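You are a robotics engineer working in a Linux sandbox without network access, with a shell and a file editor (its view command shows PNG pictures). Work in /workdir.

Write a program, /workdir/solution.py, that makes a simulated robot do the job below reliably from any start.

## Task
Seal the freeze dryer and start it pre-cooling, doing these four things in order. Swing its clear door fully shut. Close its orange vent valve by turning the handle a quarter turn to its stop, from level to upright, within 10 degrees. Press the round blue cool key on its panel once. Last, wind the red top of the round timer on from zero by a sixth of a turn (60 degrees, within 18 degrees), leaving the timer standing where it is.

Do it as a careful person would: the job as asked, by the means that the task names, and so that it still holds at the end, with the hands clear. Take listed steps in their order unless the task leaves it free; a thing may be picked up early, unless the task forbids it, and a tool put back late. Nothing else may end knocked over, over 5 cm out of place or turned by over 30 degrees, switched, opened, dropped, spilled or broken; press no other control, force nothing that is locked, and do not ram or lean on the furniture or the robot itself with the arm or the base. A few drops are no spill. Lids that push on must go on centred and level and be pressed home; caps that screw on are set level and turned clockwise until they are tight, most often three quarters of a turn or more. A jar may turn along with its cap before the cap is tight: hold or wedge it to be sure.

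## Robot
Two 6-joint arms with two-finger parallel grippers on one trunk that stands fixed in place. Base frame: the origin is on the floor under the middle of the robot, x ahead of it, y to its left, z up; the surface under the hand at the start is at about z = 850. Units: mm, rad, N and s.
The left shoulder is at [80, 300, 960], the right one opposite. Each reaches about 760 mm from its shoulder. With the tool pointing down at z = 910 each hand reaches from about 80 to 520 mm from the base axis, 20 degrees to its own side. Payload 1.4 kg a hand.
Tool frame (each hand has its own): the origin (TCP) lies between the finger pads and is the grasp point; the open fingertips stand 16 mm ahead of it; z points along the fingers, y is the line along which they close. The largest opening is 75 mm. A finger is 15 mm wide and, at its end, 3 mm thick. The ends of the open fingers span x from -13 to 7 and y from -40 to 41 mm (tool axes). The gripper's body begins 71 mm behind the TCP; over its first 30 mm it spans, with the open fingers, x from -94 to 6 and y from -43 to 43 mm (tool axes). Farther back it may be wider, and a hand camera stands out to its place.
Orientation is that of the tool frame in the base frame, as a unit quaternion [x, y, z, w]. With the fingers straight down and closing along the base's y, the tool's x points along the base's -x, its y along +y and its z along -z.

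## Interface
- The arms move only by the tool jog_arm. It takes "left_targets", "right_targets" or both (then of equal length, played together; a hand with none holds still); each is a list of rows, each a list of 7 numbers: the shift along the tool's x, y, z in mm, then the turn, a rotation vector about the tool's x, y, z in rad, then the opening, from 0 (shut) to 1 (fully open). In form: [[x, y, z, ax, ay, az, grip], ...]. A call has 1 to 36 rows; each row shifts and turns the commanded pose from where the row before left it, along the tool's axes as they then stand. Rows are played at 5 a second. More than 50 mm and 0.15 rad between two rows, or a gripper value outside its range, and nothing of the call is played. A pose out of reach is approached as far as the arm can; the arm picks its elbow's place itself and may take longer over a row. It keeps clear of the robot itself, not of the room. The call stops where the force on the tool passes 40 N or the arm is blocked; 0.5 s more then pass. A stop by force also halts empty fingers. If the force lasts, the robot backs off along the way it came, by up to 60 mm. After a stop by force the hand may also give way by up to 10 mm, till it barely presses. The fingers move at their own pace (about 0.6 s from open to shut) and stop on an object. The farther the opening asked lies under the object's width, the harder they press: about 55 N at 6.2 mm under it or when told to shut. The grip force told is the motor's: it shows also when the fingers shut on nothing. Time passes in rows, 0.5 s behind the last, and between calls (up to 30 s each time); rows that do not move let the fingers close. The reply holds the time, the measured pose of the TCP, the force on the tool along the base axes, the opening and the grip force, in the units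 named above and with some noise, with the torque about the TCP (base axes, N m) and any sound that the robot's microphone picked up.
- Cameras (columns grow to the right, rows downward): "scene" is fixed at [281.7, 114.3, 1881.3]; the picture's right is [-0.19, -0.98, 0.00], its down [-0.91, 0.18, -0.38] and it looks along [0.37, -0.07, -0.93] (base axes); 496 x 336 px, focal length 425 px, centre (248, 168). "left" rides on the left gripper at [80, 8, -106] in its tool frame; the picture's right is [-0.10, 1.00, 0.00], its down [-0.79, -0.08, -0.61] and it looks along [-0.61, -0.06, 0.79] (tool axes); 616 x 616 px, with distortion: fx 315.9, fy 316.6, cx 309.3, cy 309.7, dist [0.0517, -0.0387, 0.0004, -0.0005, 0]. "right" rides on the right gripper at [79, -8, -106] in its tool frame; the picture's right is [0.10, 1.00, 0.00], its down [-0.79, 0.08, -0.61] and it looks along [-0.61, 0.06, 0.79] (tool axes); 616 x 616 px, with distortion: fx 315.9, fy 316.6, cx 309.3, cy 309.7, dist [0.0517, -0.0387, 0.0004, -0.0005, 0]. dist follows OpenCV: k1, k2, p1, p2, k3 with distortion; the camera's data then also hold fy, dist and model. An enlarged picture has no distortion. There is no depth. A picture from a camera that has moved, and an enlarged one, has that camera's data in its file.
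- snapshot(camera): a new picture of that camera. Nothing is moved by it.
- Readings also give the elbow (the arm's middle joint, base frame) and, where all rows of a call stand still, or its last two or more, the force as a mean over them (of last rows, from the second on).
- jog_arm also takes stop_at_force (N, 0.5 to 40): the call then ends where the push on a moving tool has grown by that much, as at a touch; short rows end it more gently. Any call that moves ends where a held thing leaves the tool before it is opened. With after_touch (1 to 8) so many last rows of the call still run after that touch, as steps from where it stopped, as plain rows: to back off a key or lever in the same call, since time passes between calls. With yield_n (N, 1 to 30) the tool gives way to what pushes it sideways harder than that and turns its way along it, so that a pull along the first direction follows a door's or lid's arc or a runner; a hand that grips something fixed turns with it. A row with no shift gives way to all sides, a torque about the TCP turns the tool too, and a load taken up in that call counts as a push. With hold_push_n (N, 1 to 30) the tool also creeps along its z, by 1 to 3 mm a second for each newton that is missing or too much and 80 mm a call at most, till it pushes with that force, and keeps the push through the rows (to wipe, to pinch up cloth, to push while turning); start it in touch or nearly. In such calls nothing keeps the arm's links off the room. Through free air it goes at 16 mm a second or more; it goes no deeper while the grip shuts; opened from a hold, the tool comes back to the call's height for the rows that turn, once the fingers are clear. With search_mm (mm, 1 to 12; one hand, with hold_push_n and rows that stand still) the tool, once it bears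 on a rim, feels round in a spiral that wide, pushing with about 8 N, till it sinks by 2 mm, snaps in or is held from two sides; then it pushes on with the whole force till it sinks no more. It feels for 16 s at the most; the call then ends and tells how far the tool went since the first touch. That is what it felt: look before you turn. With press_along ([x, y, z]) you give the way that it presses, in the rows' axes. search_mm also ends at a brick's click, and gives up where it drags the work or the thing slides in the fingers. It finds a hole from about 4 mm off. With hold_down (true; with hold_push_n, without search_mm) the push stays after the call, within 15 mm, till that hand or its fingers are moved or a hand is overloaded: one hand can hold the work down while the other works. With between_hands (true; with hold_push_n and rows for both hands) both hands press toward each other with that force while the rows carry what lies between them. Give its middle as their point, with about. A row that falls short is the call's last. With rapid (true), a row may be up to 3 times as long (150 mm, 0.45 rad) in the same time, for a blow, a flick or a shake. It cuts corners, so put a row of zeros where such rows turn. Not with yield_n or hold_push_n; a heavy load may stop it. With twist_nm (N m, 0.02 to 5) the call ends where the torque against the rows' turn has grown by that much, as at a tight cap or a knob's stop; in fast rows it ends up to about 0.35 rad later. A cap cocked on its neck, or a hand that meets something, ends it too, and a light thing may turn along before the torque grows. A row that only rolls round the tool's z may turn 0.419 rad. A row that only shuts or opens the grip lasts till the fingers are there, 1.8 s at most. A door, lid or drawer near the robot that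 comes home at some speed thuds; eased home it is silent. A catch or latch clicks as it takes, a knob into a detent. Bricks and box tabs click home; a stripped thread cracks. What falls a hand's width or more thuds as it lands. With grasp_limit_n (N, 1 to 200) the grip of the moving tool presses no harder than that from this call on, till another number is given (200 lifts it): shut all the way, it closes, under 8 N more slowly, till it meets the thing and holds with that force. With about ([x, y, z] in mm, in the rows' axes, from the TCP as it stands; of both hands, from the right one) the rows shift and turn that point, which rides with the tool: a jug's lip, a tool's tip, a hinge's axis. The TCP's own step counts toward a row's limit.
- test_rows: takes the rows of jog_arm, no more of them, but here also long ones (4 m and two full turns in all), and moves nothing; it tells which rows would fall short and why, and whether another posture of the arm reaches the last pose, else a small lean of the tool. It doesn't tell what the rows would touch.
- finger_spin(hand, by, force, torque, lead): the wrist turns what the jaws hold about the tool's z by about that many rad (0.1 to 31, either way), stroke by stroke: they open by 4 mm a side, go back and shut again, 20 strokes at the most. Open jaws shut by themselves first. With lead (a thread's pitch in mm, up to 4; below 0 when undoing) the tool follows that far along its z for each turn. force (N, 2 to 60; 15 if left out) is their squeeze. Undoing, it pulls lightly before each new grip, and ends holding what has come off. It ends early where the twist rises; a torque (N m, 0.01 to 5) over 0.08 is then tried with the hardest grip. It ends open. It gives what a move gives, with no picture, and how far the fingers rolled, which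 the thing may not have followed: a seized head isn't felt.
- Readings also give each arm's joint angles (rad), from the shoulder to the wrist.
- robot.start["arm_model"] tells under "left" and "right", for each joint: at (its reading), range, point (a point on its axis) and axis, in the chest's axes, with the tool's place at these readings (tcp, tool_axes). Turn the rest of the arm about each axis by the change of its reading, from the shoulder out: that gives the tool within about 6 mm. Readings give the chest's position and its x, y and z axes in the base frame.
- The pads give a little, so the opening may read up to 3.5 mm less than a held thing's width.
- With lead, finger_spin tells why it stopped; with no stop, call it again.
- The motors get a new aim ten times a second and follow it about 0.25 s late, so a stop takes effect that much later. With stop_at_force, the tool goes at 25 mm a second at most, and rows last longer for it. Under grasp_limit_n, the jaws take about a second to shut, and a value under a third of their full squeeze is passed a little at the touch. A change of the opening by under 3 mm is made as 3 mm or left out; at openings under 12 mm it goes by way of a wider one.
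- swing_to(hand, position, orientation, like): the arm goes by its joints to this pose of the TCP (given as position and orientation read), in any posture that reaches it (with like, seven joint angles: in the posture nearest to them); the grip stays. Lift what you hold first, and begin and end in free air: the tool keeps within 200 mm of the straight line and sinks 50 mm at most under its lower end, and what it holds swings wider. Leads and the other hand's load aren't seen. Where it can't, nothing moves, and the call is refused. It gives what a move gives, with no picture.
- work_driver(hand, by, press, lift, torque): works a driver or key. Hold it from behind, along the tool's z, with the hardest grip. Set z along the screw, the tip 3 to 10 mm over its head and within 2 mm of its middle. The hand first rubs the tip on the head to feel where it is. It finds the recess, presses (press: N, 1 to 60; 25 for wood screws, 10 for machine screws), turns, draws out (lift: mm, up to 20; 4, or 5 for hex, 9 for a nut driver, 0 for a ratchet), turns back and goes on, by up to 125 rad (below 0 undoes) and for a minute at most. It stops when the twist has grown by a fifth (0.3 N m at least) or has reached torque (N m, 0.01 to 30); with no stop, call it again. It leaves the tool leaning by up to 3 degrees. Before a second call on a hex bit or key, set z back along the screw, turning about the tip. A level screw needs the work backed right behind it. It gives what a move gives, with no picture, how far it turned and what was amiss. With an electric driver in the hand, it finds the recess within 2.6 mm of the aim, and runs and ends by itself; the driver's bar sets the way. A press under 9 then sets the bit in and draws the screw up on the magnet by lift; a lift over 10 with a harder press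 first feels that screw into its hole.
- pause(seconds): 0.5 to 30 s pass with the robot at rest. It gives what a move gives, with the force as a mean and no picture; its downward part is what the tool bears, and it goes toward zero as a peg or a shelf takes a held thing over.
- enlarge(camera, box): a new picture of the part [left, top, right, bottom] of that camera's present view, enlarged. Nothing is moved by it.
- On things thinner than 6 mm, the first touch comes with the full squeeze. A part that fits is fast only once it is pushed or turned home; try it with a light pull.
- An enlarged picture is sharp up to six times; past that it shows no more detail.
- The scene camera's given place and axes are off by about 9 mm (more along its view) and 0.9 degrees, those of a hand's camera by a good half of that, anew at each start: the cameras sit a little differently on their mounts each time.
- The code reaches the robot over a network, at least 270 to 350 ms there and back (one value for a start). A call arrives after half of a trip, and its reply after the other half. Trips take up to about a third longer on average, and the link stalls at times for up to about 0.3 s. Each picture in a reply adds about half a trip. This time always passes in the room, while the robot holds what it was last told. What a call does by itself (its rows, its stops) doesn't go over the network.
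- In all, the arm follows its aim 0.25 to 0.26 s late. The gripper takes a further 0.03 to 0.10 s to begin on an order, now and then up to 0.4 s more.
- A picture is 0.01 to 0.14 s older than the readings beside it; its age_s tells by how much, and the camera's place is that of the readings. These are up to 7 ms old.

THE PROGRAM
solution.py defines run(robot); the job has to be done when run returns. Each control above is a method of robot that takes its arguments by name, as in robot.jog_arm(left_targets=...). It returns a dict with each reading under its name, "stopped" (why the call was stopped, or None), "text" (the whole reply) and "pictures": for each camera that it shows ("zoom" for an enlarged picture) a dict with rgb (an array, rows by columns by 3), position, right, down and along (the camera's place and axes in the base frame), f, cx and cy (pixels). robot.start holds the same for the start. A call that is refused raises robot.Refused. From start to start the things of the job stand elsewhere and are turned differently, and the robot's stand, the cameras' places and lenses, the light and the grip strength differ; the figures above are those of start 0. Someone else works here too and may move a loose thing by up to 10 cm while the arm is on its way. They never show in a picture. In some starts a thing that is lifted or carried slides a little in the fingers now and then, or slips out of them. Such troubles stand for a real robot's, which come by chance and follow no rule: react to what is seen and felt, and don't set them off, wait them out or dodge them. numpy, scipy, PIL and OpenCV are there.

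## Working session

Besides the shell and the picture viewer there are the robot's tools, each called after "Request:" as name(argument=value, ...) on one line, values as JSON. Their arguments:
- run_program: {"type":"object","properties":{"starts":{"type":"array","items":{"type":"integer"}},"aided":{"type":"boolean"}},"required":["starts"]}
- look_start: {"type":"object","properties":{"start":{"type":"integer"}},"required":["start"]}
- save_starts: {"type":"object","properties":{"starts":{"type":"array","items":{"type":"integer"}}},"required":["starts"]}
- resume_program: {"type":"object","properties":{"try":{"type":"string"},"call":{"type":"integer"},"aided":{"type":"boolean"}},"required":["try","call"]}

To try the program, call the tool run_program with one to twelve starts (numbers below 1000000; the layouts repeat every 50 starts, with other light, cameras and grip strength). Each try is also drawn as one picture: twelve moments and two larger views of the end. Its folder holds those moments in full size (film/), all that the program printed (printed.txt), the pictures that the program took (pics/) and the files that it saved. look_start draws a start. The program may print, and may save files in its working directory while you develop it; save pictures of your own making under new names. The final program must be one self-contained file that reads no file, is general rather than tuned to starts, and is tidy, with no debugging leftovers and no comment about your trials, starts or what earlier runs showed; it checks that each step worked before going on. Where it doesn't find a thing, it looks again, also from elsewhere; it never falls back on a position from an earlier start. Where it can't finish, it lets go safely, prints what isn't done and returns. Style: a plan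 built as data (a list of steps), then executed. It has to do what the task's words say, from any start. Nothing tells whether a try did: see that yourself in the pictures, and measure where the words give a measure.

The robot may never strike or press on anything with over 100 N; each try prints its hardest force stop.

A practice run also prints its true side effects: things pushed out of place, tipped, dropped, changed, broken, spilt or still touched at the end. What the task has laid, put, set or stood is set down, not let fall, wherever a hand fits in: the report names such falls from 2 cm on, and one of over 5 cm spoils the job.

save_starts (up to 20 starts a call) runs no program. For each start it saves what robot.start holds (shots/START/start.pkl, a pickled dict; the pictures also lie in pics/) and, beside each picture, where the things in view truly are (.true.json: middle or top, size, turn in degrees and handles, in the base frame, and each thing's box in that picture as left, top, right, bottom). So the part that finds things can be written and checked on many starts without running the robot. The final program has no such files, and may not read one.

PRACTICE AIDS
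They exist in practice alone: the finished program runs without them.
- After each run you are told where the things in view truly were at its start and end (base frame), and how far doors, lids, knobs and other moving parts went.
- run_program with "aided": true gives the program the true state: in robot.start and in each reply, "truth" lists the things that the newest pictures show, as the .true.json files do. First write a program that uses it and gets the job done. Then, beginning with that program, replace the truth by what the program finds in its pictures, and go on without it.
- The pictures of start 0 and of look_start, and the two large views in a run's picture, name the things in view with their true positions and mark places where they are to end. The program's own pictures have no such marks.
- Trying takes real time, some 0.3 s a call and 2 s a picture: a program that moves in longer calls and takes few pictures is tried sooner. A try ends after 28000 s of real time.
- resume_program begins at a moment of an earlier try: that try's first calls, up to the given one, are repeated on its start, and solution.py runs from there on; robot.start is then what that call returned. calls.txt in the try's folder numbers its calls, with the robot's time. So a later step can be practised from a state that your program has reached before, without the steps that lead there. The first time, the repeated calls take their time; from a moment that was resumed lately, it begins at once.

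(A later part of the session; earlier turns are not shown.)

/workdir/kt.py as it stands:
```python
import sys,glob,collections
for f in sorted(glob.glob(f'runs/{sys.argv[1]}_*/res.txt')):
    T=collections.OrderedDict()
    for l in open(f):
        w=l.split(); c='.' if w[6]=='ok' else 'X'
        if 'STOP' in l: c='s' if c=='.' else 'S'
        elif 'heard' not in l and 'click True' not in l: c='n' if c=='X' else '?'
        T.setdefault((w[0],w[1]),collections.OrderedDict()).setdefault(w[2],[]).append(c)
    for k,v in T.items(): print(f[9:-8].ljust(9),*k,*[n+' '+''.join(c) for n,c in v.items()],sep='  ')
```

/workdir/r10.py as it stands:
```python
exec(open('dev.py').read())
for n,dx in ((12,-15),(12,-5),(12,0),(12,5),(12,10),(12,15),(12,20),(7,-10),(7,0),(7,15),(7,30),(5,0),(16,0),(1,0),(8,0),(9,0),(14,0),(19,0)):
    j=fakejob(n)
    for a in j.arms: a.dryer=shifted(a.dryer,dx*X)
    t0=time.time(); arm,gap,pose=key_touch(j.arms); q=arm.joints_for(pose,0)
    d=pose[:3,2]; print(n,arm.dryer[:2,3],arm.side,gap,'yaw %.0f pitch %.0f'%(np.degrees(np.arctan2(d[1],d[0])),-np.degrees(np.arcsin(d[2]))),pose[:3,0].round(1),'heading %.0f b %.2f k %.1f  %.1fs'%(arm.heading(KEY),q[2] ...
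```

Request:
run_program(starts=[2,3,4,5,6,7,11,12,13,17,62,63], aided=true)

```text
start 2: the program ran to its end; ended at 323 s after 155 calls; force stops 0; side effects: none; picture: runs/033_start2/film.png
truly, at the start (base frame, mm): freeze dryer door middle [650.0, 129.0, 1030.0], turned to 40.0 degrees (shut 0.0, open 115.0); vent valve middle [724.0, -150.0, 928.0], turned to 90.0 degrees (shut 0.0, open 90.0); cool key middle [746.0, -82.0, 1062.0], slid to -0.0 (shut 0.0, open 2.0); dial middle [576.0, -217.0, 898.0], turned to 0.0 degrees (shut 0.0, open 355.0); kitchen timer middle [576.0, -217.0, 867.0], turned -29.0 degrees; freeze dryer power switch middle [743.0, -70.0, 920.0], turned to -11.0 degrees (shut 11.0, open -11.0); vacuum key middle [746.0, -144.0, 1062.0], slid to -0.0 (shut 0.0, open 2.0); right cupboard door middle [379.0, -214.0, 460.0], turned to 0.0 degrees (shut 0.0, open 108.0); left cupboard door middle [379.0, 214.0, 460.0], turned to 0.0 degrees (shut 0.0, open 108.0)
truly, at the end (base frame, mm): freeze dryer door middle [736.0, 98.0, 1030.0], turned to 0.0 degrees (shut 0.0, open 115.0); vent valve middle [724.0, -150.0, 928.0], turned to 90.0 degrees (shut 0.0, open 90.0); cool key middle [746.0, -82.0, 1062.0], slid to -0.0 (shut 0.0, open 2.0); dial middle [576.0, -217.0, 898.0], turned to 0.0 degrees (shut 0.0, open 355.0); vacuum key middle [746.0, -144.0, 1062.0], slid to -0.0 (shut 0.0, open 2.0); freeze dryer power switch middle [743.0, -70.0, 920.0], turned to -11.0 degrees (shut 11.0, open -11.0); kitchen timer middle [576.0, -217.0, 867.0], turned -29.0 degrees; empty glass vial middle [880.0, -286.0, 874.0], turned -90.0 degrees; empty glass vial middle [880.0, -320.0, 874.0], turned -90.0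 degrees; empty glass vial middle [920.0, -286.0, 874.0], turned -90.0 degrees; empty vial tray middle [900.0, -320.0, 861.0], turned -90.0 degrees; empty glass vial middle [880.0, -354.0, 874.0], turned -90.0 degrees; empty glass vial middle [920.0, -320.0, 874.0], turned -90.0 degrees; empty glass vial middle [920.0, -354.0, 874.0], turned -90.0 degrees
truly, parts that move: freeze dryer door turns from 0 (shut) to 115 (open) degrees: 40 at the start, 0 to 40 on the way, 0 at the end; vent valve turns from 0 (shut) to 90 (open) degrees: 90 at the start, 90 to 90 on the way, 90 at the end; cool key slides from 0 (shut) to 2 (open) mm: -0 at the start, -0 to 1.5 on the way, -0 at the end; dial turns from 0 (shut) to 355 (open) degrees: 0 at the start, 0 to 0 on the way, 0 at the end; freeze dryer power switch turns from 11 (shut) to -11 (open) degrees: -11 at the start, -11 to -11 on the way, -11 at the end; vacuum key slides from 0 (shut) to 2 (open) mm: -0 at the start, -0 to -0 on the way, -0 at the end; right cupboard door turns from 0 (shut) to 108 (open) degrees: 0 at the start, 0 to 0 on the way, 0 at the end; left cupboard door turns from 0 (shut) to 108 (open) degrees: 0 at the start, 0 to 0 on the way, 0 at the end

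start 3: the program ran to its end; ended at 344 s after 160 calls; force stops 0; side effects: none; picture: runs/033_start3/film.png
truly, at the start (base frame, mm): freeze dryer door middle [650.0, 179.0, 1030.0], turned to 40.0 degrees (shut 0.0, open 115.0); vent valve middle [724.0, -100.0, 928.0], turned to 90.0 degrees (shut 0.0, open 90.0); cool key middle [746.0, -32.0, 1062.0], slid to -0.0 (shut 0.0, open 2.0); dial middle [561.0, -30.0, 898.0], turned to 0.0 degrees (shut 0.0, open 355.0); kitchen timer middle [561.0, -30.0, 867.0], turned -89.0 degrees; vacuum key middle [746.0, -94.0, 1062.0], slid to -0.0 (shut 0.0, open 2.0); freeze dryer power switch middle [743.0, -20.0, 920.0], turned to -11.0 degrees (shut 11.0, open -11.0)
truly, at the end (base frame, mm): freeze dryer door middle [736.0, 148.0, 1030.0], turned to -0.0 degrees (shut 0.0, open 115.0); vent valve middle [724.0, -100.0, 928.0], turned to 90.0 degrees (shut 0.0, open 90.0); cool key middle [746.0, -32.0, 1062.0], slid to -0.0 (shut 0.0, open 2.0); dial middle [561.0, -30.0, 898.0], turned to 0.0 degrees (shut 0.0, open 355.0); vacuum key middle [746.0, -94.0, 1062.0], slid to -0.0 (shut 0.0, open 2.0); freeze dryer power switch middle [743.0, -20.0, 920.0], turned to -11.0 degrees (shut 11.0, open -11.0); kitchen timer middle [561.0, -30.0, 867.0], turned -89.0 degrees; empty glass vial middle [880.0, -236.0, 874.0], turned -90.0 degrees; empty glass vial middle [880.0, -270.0, 874.0], turned -90.0 degrees; empty glass vial middle [920.0, -236.0, 874.0], turned -90.0 degrees; empty vial tray middle [900.0, -270.0, 861.0], turned -90.0 degrees; empty glass vial middle [880.0, -304.0, 874.0], turned -90.0 degrees; empty glass vial middle [920.0, -270.0, 874.0], turned -90.0 degrees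; empty glass vial middle [920.0, -304.0, 874.0], turned -90.0 degrees
truly, parts that move: freeze dryer door turns from 0 (shut) to 115 (open) degrees: 40 at the start, 0 to 40 on the way, -0 at the end; vent valve turns from 0 (shut) to 90 (open) degrees: 90 at the start, 90 to 90 on the way, 90 at the end; cool key slides from 0 (shut) to 2 (open) mm: -0 at the start, -0 to 1.5 on the way, -0 at the end; dial turns from 0 (shut) to 355 (open) degrees: 0 at the start, 0 to 0 on the way, 0 at the end; vacuum key slides from 0 (shut) to 2 (open) mm: -0 at the start, -0 to -0 on the way, -0 at the end; freeze dryer power switch turns from 11 (shut) to -11 (open) degrees: -11 at the start, -11 to -11 on the way, -11 at the end

start 4: the program ran to its end; ended at 347 s after 156 calls; force stops 0; side effects: none; picture: runs/033_start4/film.png
truly, at the start (base frame, mm): freeze dryer door middle [650.0, 179.0, 1030.0], turned to 40.0 degrees (shut 0.0, open 115.0); vent valve middle [724.0, -100.0, 928.0], turned to 90.0 degrees (shut 0.0, open 90.0); cool key middle [746.0, -32.0, 1062.0], slid to -0.0 (shut 0.0, open 2.0); dial middle [373.0, -140.0, 898.0], turned to 0.0 degrees (shut 0.0, open 355.0); kitchen timer middle [373.0, -140.0, 867.0], turned -33.0 degrees; vacuum key middle [746.0, -94.0, 1062.0], slid to -0.0 (shut 0.0, open 2.0); freeze dryer power switch middle [743.0, -20.0, 920.0], turned to -11.0 degrees (shut 11.0, open -11.0)
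truly, at the end (base frame, mm): freeze dryer door middle [736.0, 148.0, 1030.0], turned to 0.0 degrees (shut 0.0, open 115.0); vent valve middle [724.0, -100.0, 928.0], turned to 90.0 degrees (shut 0.0, open 90.0); cool key middle [746.0, -32.0, 1062.0], slid to -0.0 (shut 0.0, open 2.0); dial middle [373.0, -140.0, 898.0], turned to 0.0 degrees (shut 0.0, open 355.0); vacuum key middle [746.0, -94.0, 1062.0], slid to -0.0 (shut 0.0, open 2.0); freeze dryer power switch middle [743.0, -20.0, 920.0], turned to -11.0 degrees (shut 11.0, open -11.0); empty glass vial middle [880.0, -236.0, 874.0], turned -90.0 degrees; empty glass vial middle [880.0, -270.0, 874.0], turned -90.0 degrees; kitchen timer middle [373.0, -140.0, 867.0], turned -33.0 degrees; empty vial tray middle [900.0, -270.0, 861.0], turned -90.0 degrees; empty glass vial middle [880.0, -304.0, 874.0], turned -90.0 degrees; empty glass vial middle [920.0, -270.0, 874.0], turned -90.0 degrees; empty glass vial middle [920.0, -304.0, 874.0], turned -90.0 degrees
truly, parts that move: freeze dryer door turns from 0 (shut) to 115 (open) degrees: 40 at the start, 0 to 40 on the way, 0 at the end; vent valve turns from 0 (shut) to 90 (open) degrees: 90 at the start, 90 to 90 on the way, 90 at the end; cool key slides from 0 (shut) to 2 (open) mm: -0 at the start, -0 to 1.5 on the way, -0 at the end; dial turns from 0 (shut) to 355 (open) degrees: 0 at the start, 0 to 0 on the way, 0 at the end; vacuum key slides from 0 (shut) to 2 (open) mm: -0 at the start, -0 to -0 on the way, -0 at the end; freeze dryer power switch turns from 11 (shut) to -11 (open) degrees: -11 at the start, -11 to -11 on the way, -11 at the end

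start 5: the program ran to its end; ended at 327 s after 153 calls; force stops 0; side effects: none; picture: runs/033_start5/film.png
truly, at the start (base frame, mm): freeze dryer door middle [650.0, 279.0, 1030.0], turned to 40.0 degrees (shut 0.0, open 115.0); vent valve middle [724.0, 0.0, 928.0], turned to 90.0 degrees (shut 0.0, open 90.0); cool key middle [746.0, 68.0, 1062.0], slid to -0.0 (shut 0.0, open 2.0); dial middle [360.0, -122.0, 898.0], turned to 0.0 degrees (shut 0.0, open 355.0); kitchen timer middle [360.0, -122.0, 867.0], turned 60.0 degrees; freeze dryer power switch middle [743.0, 80.0, 920.0], turned to -11.0 degrees (shut 11.0, open -11.0)
truly, at the end (base frame, mm): freeze dryer door middle [736.0, 248.0, 1030.0], turned to 0.0 degrees (shut 0.0, open 115.0); vent valve middle [724.0, 0.0, 928.0], turned to 90.0 degrees (shut 0.0, open 90.0); cool key middle [746.0, 68.0, 1062.0], slid to -0.0 (shut 0.0, open 2.0); dial middle [360.0, -122.0, 898.0], turned to 0.0 degrees (shut 0.0, open 355.0); vacuum key middle [746.0, 6.0, 1062.0], slid to -0.0 (shut 0.0, open 2.0); freeze dryer power switch middle [743.0, 80.0, 920.0], turned to -11.0 degrees (shut 11.0, open -11.0); kitchen timer middle [360.0, -122.0, 867.0], turned 60.0 degrees; empty glass vial middle [880.0, -136.0, 874.0], turned -90.0 degrees; empty glass vial middle [880.0, -170.0, 874.0], turned -90.0 degrees; empty glass vial middle [920.0, -136.0, 874.0], turned -90.0 degrees; empty vial tray middle [900.0, -170.0, 861.0], turned -90.0 degrees; empty glass vial middle [880.0, -204.0, 874.0], turned -90.0 degrees; empty glass vial middle [920.0, -170.0, 874.0], turned -90.0 degrees; empty glass vial middle [920.0, -204.0, 874.0], turned -90.0 degrees; spray bottle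 trigger middle [1060.0, -163.0, 1075.0], turned to -0.0 degrees (shut 0.0, open 20.0)
truly, parts that move: freeze dryer door turns from 0 (shut) to 115 (open) degrees: 40 at the start, 0 to 40 on the way, 0 at the end; vent valve turns from 0 (shut) to 90 (open) degrees: 90 at the start, 90 to 90 on the way, 90 at the end; cool key slides from 0 (shut) to 2 (open) mm: -0 at the start, -0 to 1.5 on the way, -0 at the end; dial turns from 0 (shut) to 355 (open) degrees: 0 at the start, 0 to 0 on the way, 0 at the end; freeze dryer power switch turns from 11 (shut) to -11 (open) degrees: -11 at the start, -11 to -11 on the way, -11 at the end; vacuum key slides from 0 (shut) to 2 (open) mm: -0 at the start, -0 to -0 on the way, -0 at the end; spray bottle trigger turns from 0 (shut) to 20 (open) degrees: -0 at the start, -0 to -0 on the way, -0 at the end

start 6: the program ran to its end; ended at 335 s after 157 calls; force stops 0; side effects: none; picture: runs/033_start6/film.png
truly, at the start (base frame, mm): freeze dryer door middle [650.0, 179.0, 1030.0], turned to 40.0 degrees (shut 0.0, open 115.0); vent valve middle [724.0, -100.0, 928.0], turned to 90.0 degrees (shut 0.0, open 90.0); cool key middle [746.0, -32.0, 1062.0], slid to -0.0 (shut 0.0, open 2.0); dial middle [357.0, -129.0, 898.0], turned to 0.0 degrees (shut 0.0, open 355.0); kitchen timer middle [357.0, -129.0, 867.0], turned -60.0 degrees; vacuum key middle [746.0, -94.0, 1062.0], slid to -0.0 (shut 0.0, open 2.0); freeze dryer power switch middle [743.0, -20.0, 920.0], turned to -11.0 degrees (shut 11.0, open -11.0); right cupboard door middle [379.0, -164.0, 460.0], turned to 0.0 degrees (shut 0.0, open 108.0)
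truly, at the end (base frame, mm): freeze dryer door middle [736.0, 148.0, 1030.0], turned to 0.0 degrees (shut 0.0, open 115.0); vent valve middle [724.0, -100.0, 928.0], turned to 90.0 degrees (shut 0.0, open 90.0); cool key middle [746.0, -32.0, 1062.0], slid to -0.0 (shut 0.0, open 2.0); dial middle [357.0, -129.0, 898.0], turned to 0.0 degrees (shut 0.0, open 355.0); vacuum key middle [746.0, -94.0, 1062.0], slid to -0.0 (shut 0.0, open 2.0); freeze dryer power switch middle [743.0, -20.0, 920.0], turned to -11.0 degrees (shut 11.0, open -11.0); empty glass vial middle [880.0, -236.0, 874.0], turned -90.0 degrees; empty glass vial middle [880.0, -270.0, 874.0], turned -90.0 degrees; empty glass vial middle [920.0, -236.0, 874.0], turned -90.0 degrees; empty vial tray middle [900.0, -270.0, 861.0], turned -90.0 degrees; empty glass vial middle [880.0, -304.0, 874.0], turned -90.0 degrees; empty glass vial middle [920.0, -270.0, 874.0], turned -90.0 degrees; kitchen timer middle [357.0, -129.0, 867.0], turned -60.0 degrees; empty glass vial middle [920.0, -304.0, 874.0], turned -90.0 degrees
truly, parts that move: freeze dryer door turns from 0 (shut) to 115 (open) degrees: 40 at the start, 0 to 40 on the way, 0 at the end; vent valve turns from 0 (shut) to 90 (open) degrees: 90 at the start, 90 to 90 on the way, 90 at the end; cool key slides from 0 (shut) to 2 (open) mm: -0 at the start, -0 to 1.5 on the way, -0 at the end; dial turns from 0 (shut) to 355 (open) degrees: 0 at the start, 0 to 0 on the way, 0 at the end; vacuum key slides from 0 (shut) to 2 (open) mm: -0 at the start, -0 to -0 on the way, -0 at the end; freeze dryer power switch turns from 11 (shut) to -11 (open) degrees: -11 at the start, -11 to -11 on the way, -11 at the end; right cupboard door turns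 from 0 (shut) to 108 (open) degrees: 0 at the start, 0 to 0 on the way, 0 at the end

start 7: the program ran to its end; ended at 341 s after 160 calls; force stops 0; side effects: none; picture: runs/033_start7/film.png
truly, at the start (base frame, mm): freeze dryer door middle [650.0, 179.0, 1030.0], turned to 40.0 degrees (shut 0.0, open 115.0); vent valve middle [724.0, -100.0, 928.0], turned to 90.0 degrees (shut 0.0, open 90.0); cool key middle [746.0, -32.0, 1062.0], slid to -0.0 (shut 0.0, open 2.0); dial middle [551.0, -157.0, 898.0], turned to 0.0 degrees (shut 0.0, open 355.0); kitchen timer middle [551.0, -157.0, 867.0], turned 162.0 degrees; vacuum key middle [746.0, -94.0, 1062.0], slid to -0.0 (shut 0.0, open 2.0); freeze dryer power switch middle [743.0, -20.0, 920.0], turned to -11.0 degrees (shut 11.0, open -11.0)
truly, at the end (base frame, mm): freeze dryer door middle [736.0, 148.0, 1030.0], turned to 0.0 degrees (shut 0.0, open 115.0); vent valve middle [724.0, -100.0, 928.0], turned to 90.0 degrees (shut 0.0, open 90.0); cool key middle [746.0, -32.0, 1062.0], slid to -0.0 (shut 0.0, open 2.0); dial middle [551.0, -157.0, 898.0], turned to 0.0 degrees (shut 0.0, open 355.0); vacuum key middle [746.0, -94.0, 1062.0], slid to -0.0 (shut 0.0, open 2.0); freeze dryer power switch middle [743.0, -20.0, 920.0], turned to -11.0 degrees (shut 11.0, open -11.0); kitchen timer middle [551.0, -157.0, 867.0], turned 162.0 degrees; empty glass vial middle [880.0, -236.0, 874.0], turned -90.0 degrees; empty glass vial middle [880.0, -270.0, 874.0], turned -90.0 degrees; empty glass vial middle [920.0, -236.0, 874.0], turned -90.0 degrees; empty vial tray middle [900.0, -270.0, 861.0], turned -90.0 degrees; empty glass vial middle [880.0, -304.0, 874.0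], turned -90.0 degrees; empty glass vial middle [920.0, -270.0, 874.0], turned -90.0 degrees; empty glass vial middle [920.0, -304.0, 874.0], turned -90.0 degrees
truly, parts that move: freeze dryer door turns from 0 (shut) to 115 (open) degrees: 40 at the start, 0 to 40 on the way, 0 at the end; vent valve turns from 0 (shut) to 90 (open) degrees: 90 at the start, 90 to 90 on the way, 90 at the end; cool key slides from 0 (shut) to 2 (open) mm: -0 at the start, -0 to 1.5 on the way, -0 at the end; dial turns from 0 (shut) to 355 (open) degrees: 0 at the start, 0 to 0 on the way, 0 at the end; vacuum key slides from 0 (shut) to 2 (open) mm: -0 at the start, -0 to -0 on the way, -0 at the end; freeze dryer power switch turns from 11 (shut) to -11 (open) degrees: -11 at the start, -11 to -11 on the way, -11 at the end

start 11: the program ran to its end; ended at 478 s after 205 calls; force stops 1, the hardest at 40 N; side effects: none; picture: runs/033_start11/film.png
truly, at the start (base frame, mm): freeze dryer door middle [700.0, 179.0, 1030.0], turned to 40.0 degrees (shut 0.0, open 115.0); vent valve middle [775.0, -100.0, 928.0], turned to 90.0 degrees (shut 0.0, open 90.0); cool key middle [796.0, -32.0, 1062.0], slid to -0.0 (shut 0.0, open 2.0); dial middle [691.0, 11.0, 898.0], turned to 0.0 degrees (shut 0.0, open 355.0); kitchen timer middle [691.0, 11.0, 867.0], turned 131.0 degrees; left cupboard door middle [429.0, 264.0, 460.0], turned to 0.0 degrees (shut 0.0, open 108.0); right cupboard door middle [429.0, -164.0, 460.0], turned to 0.0 degrees (shut 0.0, open 108.0)
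truly, at the end (base frame, mm): freeze dryer door middle [786.0, 148.0, 1030.0], turned to 0.0 degrees (shut 0.0, open 115.0); vent valve middle [775.0, -100.0, 928.0], turned to 90.0 degrees (shut 0.0, open 90.0); cool key middle [796.0, -32.0, 1062.0], slid to -0.0 (shut 0.0, open 2.0); dial middle [691.0, 10.0, 898.0], turned to 0.3 degrees (shut 0.0, open 355.0); vacuum key middle [796.0, -94.0, 1062.0], slid to -0.0 (shut 0.0, open 2.0); freeze dryer power switch middle [793.0, -20.0, 920.0], turned to -11.0 degrees (shut 11.0, open -11.0); kitchen timer middle [691.0, 10.0, 867.0], turned 130.0 degrees; empty glass vial middle [930.0, -236.0, 874.0], turned -90.0 degrees; empty glass vial middle [930.0, -270.0, 874.0], turned -90.0 degrees; empty glass vial middle [970.0, -236.0, 874.0], turned -90.0 degrees; empty vial tray middle [950.0, -270.0, 861.0], turned -90.0 degrees; empty glass vial middle [930.0, -304.0, 874.0], turned -90.0 degrees; empty glass vial middle [970.0, -270.0, 874.0], turned -90.0 degrees; empty glass vial middle [970.0, -304.0, 874.0], turned -90.0 degrees
truly, parts that move: freeze dryer door turns from 0 (shut) to 115 (open) degrees: 40 at the start, 0 to 40 on the way, 0 at the end; vent valve turns from 0 (shut) to 90 (open) degrees: 90 at the start, 90 to 90 on the way, 90 at the end; cool key slides from 0 (shut) to 2 (open) mm: -0 at the start, -0 to 0.9 on the way, -0 at the end; dial turns from 0 (shut) to 355 (open) degrees: 0 at the start, 0 to 0.3 on the way, 0.3 at the end; left cupboard door turns from 0 (shut) to 108 (open) degrees: 0 at the start, 0 to 0 on the way, 0 at the end; right cupboard door turns from 0 (shut) to 108 (open) degrees: 0 at the start, 0 to 0 on the way, 0 at the end; vacuum key slides from 0 (shut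) to 2 (open) mm: -0 at the start, -0 to -0 on the way, -0 at the end; freeze dryer power switch turns from 11 (shut) to -11 (open) degrees: -11 at the start, -11 to -11 on the way, -11 at the end

start 12: the program ran to its end; ended at 395 s after 168 calls; force stops 15, the hardest at 48 N; side effects: none; picture: runs/033_start12/film.png
truly, at the start (base frame, mm): freeze dryer door middle [700.0, 179.0, 1030.0], turned to 40.0 degrees (shut 0.0, open 115.0); vent valve middle [775.0, -100.0, 928.0], turned to 90.0 degrees (shut 0.0, open 90.0); cool key middle [796.0, -32.0, 1062.0], slid to -0.0 (shut 0.0, open 2.0); dial middle [542.0, -46.0, 898.0], turned to 0.0 degrees (shut 0.0, open 355.0); kitchen timer middle [542.0, -46.0, 867.0], turned 58.0 degrees; left cupboard door middle [429.0, 264.0, 460.0], turned to 0.0 degrees (shut 0.0, open 108.0); right cupboard door middle [429.0, -164.0, 460.0], turned to 0.0 degrees (shut 0.0, open 108.0)
truly, at the end (base frame, mm): freeze dryer door middle [786.0, 148.0, 1030.0], turned to 0.0 degrees (shut 0.0, open 115.0); vent valve middle [775.0, -100.0, 928.0], turned to 90.0 degrees (shut 0.0, open 90.0); cool key middle [796.0, -32.0, 1062.0], slid to -0.0 (shut 0.0, open 2.0); dial middle [542.0, -46.0, 898.0], turned to 0.0 degrees (shut 0.0, open 355.0); vacuum key middle [796.0, -94.0, 1062.0], slid to -0.0 (shut 0.0, open 2.0); freeze dryer power switch middle [793.0, -20.0, 920.0], turned to -11.0 degrees (shut 11.0, open -11.0); kitchen timer middle [542.0, -46.0, 867.0], turned 58.0 degrees; empty glass vial middle [930.0, -236.0, 874.0], turned -90.0 degrees; empty glass vial middle [930.0, -270.0, 874.0], turned -90.0 degrees; empty glass vial middle [970.0, -236.0, 874.0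], turned -90.0 degrees; empty vial tray middle [950.0, -270.0, 861.0], turned -90.0 degrees; empty glass vial middle [930.0, -304.0, 874.0], turned -90.0 degrees; empty glass vial middle [970.0, -270.0, 874.0], turned -90.0 degrees; empty glass vial middle [970.0, -304.0, 874.0], turned -90.0 degrees
truly, parts that move: freeze dryer door turns from 0 (shut) to 115 (open) degrees: 40 at the start, 0 to 40 on the way, 0 at the end; vent valve turns from 0 (shut) to 90 (open) degrees: 90 at the start, 90 to 90 on the way, 90 at the end; cool key slides from 0 (shut) to 2 (open) mm: -0 at the start, -0 to 1.5 on the way, -0 at the end; dial turns from 0 (shut) to 355 (open) degrees: 0 at the start, 0 to 0 on the way, 0 at the end; left cupboard door turns from 0 (shut) to 108 (open) degrees: 0 at the start, 0 to 0 on the way, 0 at the end; right cupboard door turns from 0 (shut) to 108 (open) degrees: 0 at the start, 0 to 0 on the way, 0 at the end; vacuum key slides from 0 (shut) to 2 (open) mm: -0 at the start, -0 to -0 on the way, -0 at the end; freeze dryer power switch turns from 11 (shut) to -11 (open) degrees: -11 at the start, -11 to -11 on the way, -11 at the end

start 13: the program ran to its end; ended at 392 s after 155 calls; force stops 3, the hardest at 40 N; side effects: none; picture: runs/033_start13/film.png
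truly, at the start (base frame, mm): freeze dryer door middle [700.0, 179.0, 1030.0], turned to 40.0 degrees (shut 0.0, open 115.0); vent valve middle [775.0, -100.0, 928.0], turned to 90.0 degrees (shut 0.0, open 90.0); cool key middle [796.0, -32.0, 1062.0], slid to -0.0 (shut 0.0, open 2.0); dial middle [657.0, -149.0, 898.0], turned to 0.0 degrees (shut 0.0, open 355.0); kitchen timer middle [657.0, -149.0, 867.0], turned 32.0 degrees; left cupboard door middle [429.0, 264.0, 460.0], turned to 0.0 degrees (shut 0.0, open 108.0); right cupboard door middle [429.0, -164.0, 460.0], turned to 0.0 degrees (shut 0.0, open 108.0)
truly, at the end (base frame, mm): freeze dryer door middle [786.0, 148.0, 1030.0], turned to 0.0 degrees (shut 0.0, open 115.0); vent valve middle [775.0, -100.0, 928.0], turned to 90.0 degrees (shut 0.0, open 90.0); cool key middle [796.0, -32.0, 1062.0], slid to -0.0 (shut 0.0, open 2.0); dial middle [657.0, -149.0, 898.0], turned to 0.0 degrees (shut 0.0, open 355.0); vacuum key middle [796.0, -94.0, 1062.0], slid to -0.0 (shut 0.0, open 2.0); freeze dryer power switch middle [793.0, -20.0, 920.0], turned to -11.0 degrees (shut 11.0, open -11.0); kitchen timer middle [657.0, -149.0, 867.0], turned 32.0 degrees; empty glass vial middle [930.0, -236.0, 874.0], turned -90.0 degrees; empty glass vial middle [930.0, -270.0, 874.0], turned -90.0 degrees; empty glass vial middle [970.0, -236.0, 874.0], turned -90.0 degrees; empty vial tray middle [950.0, -270.0, 861.0], turned -90.0 degrees; empty glass vial middle [930.0, -304.0, 874.0], turned -90.0 degrees; empty glass vial middle [970.0, -270.0, 874.0], turned -90.0 degrees; empty glass vial middle [970.0, -304.0, 874.0], turned -90.0 degrees; fourth manifold knob middle [810.0, -90.0, 1528.0],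 turned to 0.0 degrees (shut 0.0, open 180.0)
truly, parts that move: freeze dryer door turns from 0 (shut) to 115 (open) degrees: 40 at the start, 0 to 40 on the way, 0 at the end; vent valve turns from 0 (shut) to 90 (open) degrees: 90 at the start, 90 to 90 on the way, 90 at the end; cool key slides from 0 (shut) to 2 (open) mm: -0 at the start, -0 to 1.5 on the way, -0 at the end; dial turns from 0 (shut) to 355 (open) degrees: 0 at the start, 0 to 0 on the way, 0 at the end; left cupboard door turns from 0 (shut) to 108 (open) degrees: 0 at the start, 0 to 0 on the way, 0 at the end; right cupboard door turns from 0 (shut) to 108 (open) degrees: 0 at the start, 0 to 0 on the way, 0 at the end; vacuum key slides from 0 (shut) to 2 (open) mm: -0 at the start, -0 to -0 on the way, -0 at the end; freeze dryer power switch turns from 11 (shut) to -11 (open) degrees: -11 at the start, -11 to -11 on the way, -11 at the end

start 17: the program ran to its end; ended at 390 s after 163 calls; force stops 7, the hardest at 48 N; side effects: none; picture: runs/033_start17/film.png
truly, at the start (base frame, mm): freeze dryer door middle [700.0, 179.0, 1030.0], turned to 40.0 degrees (shut 0.0, open 115.0); vent valve middle [775.0, -100.0, 928.0], turned to 90.0 degrees (shut 0.0, open 90.0); cool key middle [796.0, -32.0, 1062.0], slid to -0.0 (shut 0.0, open 2.0); dial middle [582.0, -214.0, 898.0], turned to 0.0 degrees (shut 0.0, open 355.0); kitchen timer middle [582.0, -214.0, 867.0], turned -59.0 degrees; left cupboard door middle [429.0, 264.0, 460.0], turned to 0.0 degrees (shut 0.0, open 108.0); right cupboard door middle [429.0, -164.0, 460.0], turned to 0.0 degrees (shut 0.0, open 108.0)
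truly, at the end (base frame, mm): freeze dryer door middle [786.0, 148.0, 1030.0], turned to 0.0 degrees (shut 0.0, open 115.0); vent valve middle [775.0, -100.0, 928.0], turned to 90.0 degrees (shut 0.0, open 90.0); cool key middle [796.0, -32.0, 1062.0], slid to -0.0 (shut 0.0, open 2.0); dial middle [582.0, -214.0, 898.0], turned to 0.0 degrees (shut 0.0, open 355.0); vacuum key middle [796.0, -94.0, 1062.0], slid to -0.0 (shut 0.0, open 2.0); freeze dryer power switch middle [793.0, -20.0, 920.0], turned to -11.0 degrees (shut 11.0, open -11.0); kitchen timer middle [582.0, -214.0, 867.0], turned -59.0 degrees; empty glass vial middle [930.0, -236.0, 874.0], turned -90.0 degrees; empty glass vial middle [930.0, -270.0, 874.0], turned -90.0 degrees; empty vial tray middle [950.0, -270.0, 861.0], turned -90.0 degrees; empty glass vial middle [930.0, -304.0, 874.0], turned -90.0 degrees; empty glass vial middle [970.0, -270.0, 874.0], turned -90.0 degrees
truly, parts that move: freeze dryer door turns from 0 (shut) to 115 (open) degrees: 40 at the start, 0 to 40 on the way, 0 at the end; vent valve turns from 0 (shut) to 90 (open) degrees: 90 at the start, 90 to 90 on the way, 90 at the end; cool key slides from 0 (shut) to 2 (open) mm: -0 at the start, -0 to 1.5 on the way, -0 at the end; dial turns from 0 (shut) to 355 (open) degrees: 0 at the start, 0 to 0 on the way, 0 at the end; left cupboard door turns from 0 (shut) to 108 (open) degrees: 0 at the start, 0 to 0 on the way, 0 at the end; right cupboard door turns from 0 (shut) to 108 (open) degrees: 0 at the start, 0 to 0 on the way, 0 at the end; vacuum key slides from 0 (shut) to 2 (open) mm: -0 at the start, -0 to -0 on the way, -0 at the end; freeze dryer power switch turns from 11 (shut) to -11 (open) degrees: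 -11 at the start, -11 to -11 on the way, -11 at the end

start 62: the program ran to its end; ended at 386 s after 154 calls; force stops 0; side effects: none; picture: runs/033_start62/film.png
truly, at the start (base frame, mm): freeze dryer door middle [700.0, 179.0, 1030.0], turned to 40.0 degrees (shut 0.0, open 115.0); vent valve middle [775.0, -100.0, 928.0], turned to 90.0 degrees (shut 0.0, open 90.0); cool key middle [796.0, -32.0, 1062.0], slid to -0.0 (shut 0.0, open 2.0); dial middle [542.0, -46.0, 898.0], turned to 0.0 degrees (shut 0.0, open 355.0); kitchen timer middle [542.0, -46.0, 867.0], turned 58.0 degrees; left cupboard door middle [429.0, 264.0, 460.0], turned to 0.0 degrees (shut 0.0, open 108.0); right cupboard door middle [429.0, -164.0, 460.0], turned to 0.0 degrees (shut 0.0, open 108.0)
truly, at the end (base frame, mm): freeze dryer door middle [786.0, 148.0, 1030.0], turned to 0.0 degrees (shut 0.0, open 115.0); vent valve middle [775.0, -100.0, 928.0], turned to 90.0 degrees (shut 0.0, open 90.0); cool key middle [796.0, -32.0, 1062.0], slid to -0.0 (shut 0.0, open 2.0); dial middle [542.0, -46.0, 898.0], turned to 0.0 degrees (shut 0.0, open 355.0); vacuum key middle [796.0, -94.0, 1062.0], slid to -0.0 (shut 0.0, open 2.0); freeze dryer power switch middle [793.0, -20.0, 920.0], turned to -11.0 degrees (shut 11.0, open -11.0); kitchen timer middle [542.0, -46.0, 867.0], turned 58.0 degrees; empty glass vial middle [930.0, -236.0, 874.0], turned -90.0 degrees; empty glass vial middle [930.0, -270.0, 874.0], turned -90.0 degrees; empty glass vial middle [970.0, -236.0, 874.0], turned -90.0 degrees; empty vial tray middle [950.0, -270.0, 861.0], turned -90.0 degrees; empty glass vial middle [930.0, -304.0, 874.0], turned -90.0 degrees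; empty glass vial middle [970.0, -270.0, 874.0], turned -90.0 degrees; empty glass vial middle [970.0, -304.0, 874.0], turned -90.0 degrees
truly, parts that move: freeze dryer door turns from 0 (shut) to 115 (open) degrees: 40 at the start, 0 to 40 on the way, 0 at the end; vent valve turns from 0 (shut) to 90 (open) degrees: 90 at the start, 90 to 90 on the way, 90 at the end; cool key slides from 0 (shut) to 2 (open) mm: -0 at the start, -0 to 1.5 on the way, -0 at the end; dial turns from 0 (shut) to 355 (open) degrees: 0 at the start, 0 to 0 on the way, 0 at the end; left cupboard door turns from 0 (shut) to 108 (open) degrees: 0 at the start, 0 to 0 on the way, 0 at the end; right cupboard door turns from 0 (shut) to 108 (open) degrees: 0 at the start, 0 to 0 on the way, 0 at the end; vacuum key slides from 0 (shut) to 2 (open) mm: -0 at the start, -0 to -0 on the way, -0 at the end; freeze dryer power switch turns from 11 (shut) to -11 (open) degrees: -11 at the start, -11 to -11 on the way, -11 at the end

start 63: the program ran to its end; ended at 395 s after 165 calls; force stops 9, the hardest at 46 N; side effects: none; picture: runs/033_start63/film.png
truly, at the start (base frame, mm): freeze dryer door middle [700.0, 179.0, 1030.0], turned to 40.0 degrees (shut 0.0, open 115.0); vent valve middle [775.0, -100.0, 928.0], turned to 90.0 degrees (shut 0.0, open 90.0); cool key middle [796.0, -32.0, 1062.0], slid to -0.0 (shut 0.0, open 2.0); dial middle [657.0, -149.0, 898.0], turned to 0.0 degrees (shut 0.0, open 355.0); kitchen timer middle [657.0, -149.0, 867.0], turned 32.0 degrees; left cupboard door middle [429.0, 264.0, 460.0], turned to 0.0 degrees (shut 0.0, open 108.0); right cupboard door middle [429.0, -164.0, 460.0], turned to 0.0 degrees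 (shut 0.0, open 108.0)
truly, at the end (base frame, mm): freeze dryer door middle [786.0, 148.0, 1030.0], turned to 0.0 degrees (shut 0.0, open 115.0); vent valve middle [775.0, -100.0, 928.0], turned to 90.0 degrees (shut 0.0, open 90.0); cool key middle [796.0, -32.0, 1062.0], slid to -0.0 (shut 0.0, open 2.0); dial middle [657.0, -149.0, 898.0], turned to 0.0 degrees (shut 0.0, open 355.0); vacuum key middle [796.0, -94.0, 1062.0], slid to -0.0 (shut 0.0, open 2.0); freeze dryer power switch middle [793.0, -20.0, 920.0], turned to -11.0 degrees (shut 11.0, open -11.0); kitchen timer middle [657.0, -149.0, 867.0], turned 32.0 degrees; empty glass vial middle [930.0, -236.0, 874.0], turned -90.0 degrees; empty glass vial middle [930.0, -270.0, 874.0], turned -90.0 degrees; empty glass vial middle [970.0, -236.0, 874.0], turned -90.0 degrees; empty vial tray middle [950.0, -270.0, 861.0], turned -90.0 degrees; empty glass vial middle [930.0, -304.0, 874.0], turned -90.0 degrees; empty glass vial middle [970.0, -270.0, 874.0], turned -90.0 degrees; empty glass vial middle [970.0, -304.0, 874.0], turned -90.0 degrees; fourth manifold knob middle [810.0, -90.0, 1528.0], turned to 0.0 degrees (shut 0.0, open 180.0); third manifold knob middle [810.0, 17.0, 1528.0], turned to 0.0 degrees (shut 0.0, open 180.0)
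truly, parts that move: freeze dryer door turns from 0 (shut) to 115 (open) degrees: 40 at the start, 0 to 40 on the way, 0 at the end; vent valve turns from 0 (shut) to 90 (open) degrees: 90 at the start, 90 to 90 on the way, 90 at the end; cool key slides from 0 (shut) to 2 (open) mm: -0 at the start, -0 to 1.5 on the way, -0 at the end; dial turns from 0 (shut) to 355 (open) degrees: 0 at the start, 0 to 0 on the way, 0 at the end; left cupboard door turns from 0 (shut) to 108 (open) degrees: 0 at the start, 0 to 0 on the way, 0 at the end; right cupboard door turns from 0 (shut) to 108 (open) degrees: 0 at the start, 0 to 0 on the way, 0 at the end; vacuum key slides from 0 (shut) to 2 (open) mm: -0 at the start, -0 to -0 on the way, -0 at the end; freeze dryer power switch turns from 11 (shut) to -11 (open) degrees: -11 at the start, -11 to -11 on the way, -11 at the end
```

```bash
cd /workdir && python3 kt.py 033; for s in 11 12 17 63; do echo == $s; cut -c1-90 runs/033_start$s/res.txt | head -12; done
```

```text
start11    right  0  k3 SXnnnnnnn.n?nn?  k4 nn?n.
start12    right  0  k10 Xss.  k11 ss..ssssssss.sss
start13    right  75  k13 ....s......  k14 s......s.
start17    right  75  k19 s.s..  k21 .s......  k20 ..Sss.s
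start2     right  0  k3 ........  k4 ............
start3     right  0  k3 ...............  k4 .....
start4     right  0  k3 ....................
start5     left  0  k4 ...........  k3 .........
start6     right  0  k3 ....................
start62    right  0  k8 .  k9 ...................
start63    right  75  k13 s...  k15 ss.s  k14 .ss.s...ss..
start7     right  0  k3 ....................
== 11
right 0 k3 0 was 0 BAD n3 F6 x13.2 b0.82 STOP the right arm was stopped: stopped in row 2 
right 0 k4 1 was 0 BAD n3 F-12 x9.1 b0.83  
right 0 k3 2 was 0 BAD n11 F-13 x7.0 b0.81  heard
right 0 k3 3 was 0 BAD n3 F-31 x13.4 b0.82  
right 0 k3 4 was 0 BAD n3 F-13 x10.9 b0.85  
right 0 k4 5 was 0 BAD n3 F-14 x11.1 b0.86  
right 0 k3 6 was 0 BAD n3 F-14 x11.3 b0.84  
right 0 k3 7 was 0 BAD n3 F-14 x9.3 b0.83  
right 0 k3 8 was 0 BAD n3 F-8 x10.9 b0.81  
right 0 k3 9 was 0 BAD n3 F-16 x9.9 b0.82  
right 0 k4 10 was 0 ok n3 F-11 x10.6 b0.83  
right 0 k3 11 was 1 BAD n3 F-0 x11.7 b0.83  
== 12
right 0 k10 0 was 0 BAD n11 F-24 x0.8 b0.79  heard
right 0 k11 1 was 0 ok n1 F11 x-0.8 b0.81 STOP the right arm was stopped: stopped in row 6
right 0 k11 2 was 1 ok n1 F6 x-0.6 b0.80 STOP the right arm was stopped: stopped in row 6 
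right 0 k10 3 was 0 ok n1 F6 x0.1 b0.82 STOP the right arm was stopped: stopped in row 6 (
right 0 k10 4 was 1 ok n1 F-6 x-0.0 b0.80 STOP the right arm was stopped: stopped in row 6
right 0 k11 5 was 0 ok n11 F-26 x0.8 b0.82  heard
right 0 k11 6 was 1 ok n11 F-25 x1.1 b0.81  heard
right 0 k11 7 was 0 ok n1 F6 x-0.2 b0.80 STOP the right arm was stopped: stopped in row 6 
right 0 k11 8 was 1 ok n1 F7 x-1.0 b0.79 STOP the right arm was stopped: stopped in row 6 
right 0 k11 9 was 0 ok n1 F5 x-0.1 b0.81 STOP the right arm was stopped: stopped in row 6 
right 0 k11 10 was 1 ok n1 F8 x-0.3 b0.81 STOP the right arm was stopped: stopped in row 6
right 0 k11 11 was 0 ok n1 F-7 x-0.7 b0.78 STOP the right arm was stopped: stopped in row 
== 17
right 75 k19 0 was 0 ok n1 F-1 x0.1 b0.77 STOP the right arm was stopped: stopped in row 6
right 75 k21 1 was 1 ok n11 F-18 x1.6 b0.76  heard
right 75 k21 2 was 0 ok n1 F-1 x0.3 b0.77 STOP the right arm was stopped: stopped in row 6
right 75 k19 3 was 1 ok n11 F-19 x2.4 b0.78  heard
right 75 k19 4 was 0 ok n1 F-0 x0.9 b0.78 STOP the right arm was stopped: stopped in row 6
right 75 k21 5 was 1 ok n11 F-17 x2.1 b0.78  heard
right 75 k20 6 was 0 ok n11 F-10 x1.4 b0.78  heard
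right 75 k20 7 was 1 ok n11 F-25 x2.3 b0.76  heard
right 75 k20 8 was 0 BAD n1 F1 x-0.7 b0.76 STOP the right arm was stopped: stopped in row 
right 75 k21 9 was 0 ok n11 F-13 x1.9 b0.78  heard
right 75 k21 10 was 1 ok n11 F-16 x1.5 b0.79  heard
right 75 k20 11 was 0 ok n1 F-1 x0.3 b0.76 STOP the right arm was stopped: stopped in row 
== 63
right 75 k13 0 was 0 ok n1 F-3 x0.2 b0.80 STOP the right arm was stopped: stopped in row 6
right 75 k15 1 was 1 ok n1 F-2 x-0.4 b0.80 STOP the right arm was stopped: stopped in row 
right 75 k14 2 was 0 ok n11 F-23 x0.6 b0.78  heard
right 75 k13 3 was 1 ok n11 F-24 x1.7 b0.81  heard
right 75 k14 4 was 0 ok n1 F0 x0.3 b0.81 STOP the right arm was stopped: stopped in row 6 
right 75 k15 5 was 1 ok n1 F-1 x-0.1 b0.81 STOP the right arm was stopped: stopped in row 
right 75 k14 6 was 0 ok n1 F-1 x0.3 b0.81 STOP the right arm was stopped: stopped in row 6
right 75 k14 7 was 1 ok n11 F-25 x1.6 b0.81  heard
right 75 k14 8 was 0 ok n1 F4 x-0.1 b0.79 STOP the right arm was stopped: stopped in row 6
right 75 k14 9 was 1 ok n11 F-21 x1.2 b0.81  heard
right 75 k15 10 was 0 ok n11 F-18 x0.6 b0.82  heard
right 75 k14 11 was 1 ok n11 F-16 x0.8 b0.80  heard
```

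```bash
cd /workdir && head -40 runs/033_start11/log.txt | cut -c1-220; python3 r10.py; ls runs/033_start11/
```

```text
    0 look v01 l NONE
    0 look v02 l 188 0.61 moved [-801.1   33.8    2.6    1.2   -6.7   -4.2] D [ 811.7  -22.9 1061.6] [ 0.  -0.1 -0.1 -1.5  0.1 -0.6]
    0 look v03 r 225 0.82 moved [-799.5   29.5  -12.    -3.6    9.4    0.3] D [ 791.2  -33.8 1065. ] [ 0.  -0.   0.2  3.4  0.6 -1.1]
    0 door_angle 40.0 
    0 spot_timer [670.2  18.2 858. ] 
    0 == find the dryer True (40.0 90.0 -0.0 0.0 (691.0 11.0) 131.0)
   36 travel l [-203.7  252.8   -6.8] F [ 0.8 -0.4  2.4] gap 75.1 bend 1.92  err [ 0.3 -0.9  0.3 -0.9  0.8 -0.1]
   53 follow l [-55.3 150.4 -10. ] F [-6.9  2.9 -1.2] gap 0.0 bend 0.89 (heard: click)
   67 back_off l [-123.1  149.6   -8.8] F [ 7.  -2.3  0.1] gap 0.0 bend 1.40 
   80 travel l [-425.2  357.3   23. ] F [ 2.  -1.1  1.4] gap 74.5 bend 2.27  err [ 0.  -0.   3.  -0.1 -2.5 -0.7]
   85 travel r [-259.9 -139.1   -1.6] F [-2.9 -0.3 -1.3] gap 75.1 bend 1.82  err [ 0.1  0.9 -1.6  0.5  0.5 -0.7]
   85 look v04 r 181 0.89 moved [ 2.5 -0.3 -1.5  0.3 -0.3 -0.6] D [ 786.   -28.1 1065.2] [-0.   0.   0.1  3.6  0.  -1.4]
   85 door_angle 1.0 
   85 == shut the door True (0.0 90.0 -0.0 0.3 (691.0 10.0) 130.0)
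   91 travel r [-168.8 -109.8  -19.3] F [-4.8 -2.  -0.9] gap 75.1 bend 1.44  err [ 1.2  0.2  0.7 -0.6 -1.1  1. ]
   91 look v05 r 211 0.89 moved [ 0.8 -0.2  0.3  0.6  0.8  0.6] D [ 785.8  -27.9 1064.2] [ 0.   0.2  0.1  3.5 -0.1 -1.3]
   91 valve_angle 1.0 
   91 key_touch (right 0 [-25.3  -1.4   0.2]) 
  101 travel r [-100.6   -1.8    2.5] F [-4.9 -3.   0.6] gap 0.0 bend 1.34  err [-0.3 -0.4  2.3 -0.4  0.9  0.1]
  101 look v06 r 154 0.84 moved [ 0.6 -0.7  0.5 -0.1  1.4  0.7] D [ 785.2  -27.5 1065.6] [-0.   0.2 -0.2  3.9 -0.1 -1.3]
  101 look v07 r 125 0.75 moved [-1.1  2.6  0.4 -0.1  0.7  0.8] D [ 786.2  -30.6 1064.8] [ 0.   0.2 -0.3  4.   0.2 -1.3]
  113 settle r [-37.4  -0.8   1. ] F [-8.7 -2.8  0.3] gap 0.0 bend 0.82  err [-0.2 -0.7  1.8 -0.5  0.4 -0.1]
  113 !! play Unfinished('the right arm was stopped: stopped in row 2 (right hand): the force on the tool passed its limit at 40 N (the readings are from after the stop); the commanded pose is now the measured one')
  113 !! poke Unfinished('the right arm was stopped: stopped in row 2 (right hand): the force on the tool passed its limit at 40 N (the readings are from after the stop); the commanded pose is now the measured one')
  132 settle r [-36.9  -2.3  -0.5] F [-9.2 -3.5  0.4] gap 0.0 bend 0.83  err [-0.1 -0.3 -0.5  0.1 -1.   0.6]
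  139 poke r [-35.1  -1.1  -7. ] F [15.1  6.4 -0.7] gap 0.0 bend 0.82 (heard: click) [-24.8  -2.    0. ]
  150 settle r [-36.6  -1.8   1.2] F [-9.1 -2.8  0.1] gap 0.0 bend 0.81  err [ 0.3 -0.1  0.8 -1.2 -0.2 -1. ]
  154 poke r [-40.6  -0.9  -0.2] F [12.9  6.5 -0.2] gap 0.0 bend 0.87  [-24.9  -1.7   0.4]
  165 settle r [-37.2  -1.3   1. ] F [-8.7 -3.7 -1.3] gap 0.0 bend 0.82  err [ 0.6 -0.6  0.7 -0.1 -0.5 -0.9]
  172 poke r [-32.6  -0.2 -62.8] F [15.6  7.4 -2.6] gap 0.0 bend 0.83  [-25.7  -0.7   0.3]
  183 settle r [-37.5  -0.1 -25.2] F [-9.1 -4.4  0.8] gap 0.0 bend 0.85  err [ -0.    0.5 -24.9  -6.1  11.6  -1.5]
  190 poke r [-35.6  -1.2 -56.3] F [13.6  7.4  0. ] gap 0.0 bend 0.87  [-25.4  -0.6  -0.4]
  201 settle r [-37.3  -2.5 -21.6] F [-8.1 -3.4  0.5] gap 0.0 bend 0.86  err [ -0.   -0.  -21.5  -6.1  10.5  -0.4]
  208 poke r [-33.8  -4.2 -46.1] F [14.4  5.8 -1.5] gap 0.0 bend 0.86  [-25.3  -2.5  -0.1]
  219 settle r [-36.7  -2.1 -16.8] F [-8.8 -4.1 -0.9] gap 0.0 bend 0.84  err [  0.9  -0.  -17.7  -6.    8.5  -0.9]
  225 poke r [-32.2  -1.1 -40.8] F [15.2  6.7 -0.8] gap 0.0 bend 0.82  [-25.6  -2.1   1. ]
  237 settle r [-37.3  -0.5 -12.1] F [-8.4 -3.5  0. ] gap 0.0 bend 0.83  err [  0.2   1.  -13.7  -4.1   7.1  -0.4]
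  243 poke r [-35.3  -0.  -27.8] F [15.1  7.4 -1.3] gap 0.0 bend 0.84  [-25.5  -1.5   1.7]
  261 settle r [-36.4  -0.5  -1.7] F [-4.  -2.1 -0.9] gap 0.0 bend 0.81  err [ 0.4  0.3 -2.1 -0.8  1.5  0.2]
  267 poke r [-31.9  -0.3 -26.9] F [15.7  6.5 -1.3] gap 0.0 bend 0.80  [-24.8  -0.7   0.4]
12 [785. -32.] right 0 yaw 3 pitch -15 [ 0.3  0.  -1. ] heading 20 b 0.69 k 3.5  0.3s
12 [795. -32.] right 0 yaw 6 pitch -18 [ 0.3  0.  -1. ] heading 20 b 0.61 k 5.4  0.3s
12 [800. -32.] right 0 yaw -6 pitch -12 [ 0.1  1.  -0. ] heading 20 b 0.63 k 9.0  0.3s
12 [805. -32.] right 75.0 yaw -3 pitch -12 [ 0.1  1.  -0. ] heading 20 b 0.62 k 12.2  0.3s
12 [810. -32.] right 75.0 yaw 36 pitch -18 [ 0.6 -0.8 -0. ] heading 20 b 0.62 k 25.5  0.3s
12 [815. -32.] right 75.0 yaw 36 pitch -18 [ 0.6 -0.8 -0. ] heading 20 b 0.50 k 37.7  0.3s
12 [820. -32.] right 75.0 yaw 33 pitch -15 [ 0.5 -0.8 -0. ] heading 20 b nan k nan  0.3s
7 [740. -32.] right 0 yaw 9 pitch -12 [ 0.2  0.  -1. ] heading 22 b 1.20 k 3.4  0.3s
7 [750. -32.] right 0 yaw 9 pitch -9 [ 0.2  0.  -1. ] heading 21 b 1.09 k 3.4  0.3s
7 [765. -32.] right 0 yaw 6 pitch -12 [ 0.2  0.  -1. ] heading 21 b 0.96 k 3.5  0.3s
7 [780. -32.] right 0 yaw 3 pitch -15 [ 0.3  0.  -1. ] heading 21 b 0.76 k 3.4  0.3s
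5 [750.  68.] left 0 yaw -6 pitch -12 [ 0.2 -0.  -1. ] heading -19 b 1.22 k 3.4  0.3s
16 [750. -82.] right 0 yaw 6 pitch -12 [ 0.2  0.  -1. ] heading 18 b 1.26 k 3.6  0.3s
1 [750. -32.] right 0 yaw 9 pitch -9 [ 0.2  0.  -1. ] heading 21 b 1.09 k 3.4  0.3s
8 [750. -32.] right 0 yaw 9 pitch -9 [ 0.2  0.  -1. ] heading 21 b 1.09 k 3.4  0.3s
9 [750.  18.] right 0 yaw 9 pitch -15 [ 0.3  0.  -1. ] heading 25 b 0.90 k 3.4  0.3s
14 [750. -32.] right 0 yaw 9 pitch -9 [ 0.2  0.  -1. ] heading 21 b 1.09 k 3.4  0.3s
19 [750. -32.] right 0 yaw 9 pitch -9 [ 0.2  0.  -1. ] heading 21 b 1.09 k 3.4  0.3s
calls.pkl
calls.txt
film
film.png
log.txt
pics
printed.txt
res.txt
solution.py
v01.pkl
v02.pkl
v03.pkl
v04.pkl
v05.pkl
v06.pkl
v07.pkl
v08.pkl
v09.pkl
v10.pkl
v11.pkl
v12.pkl
v13.pkl
```

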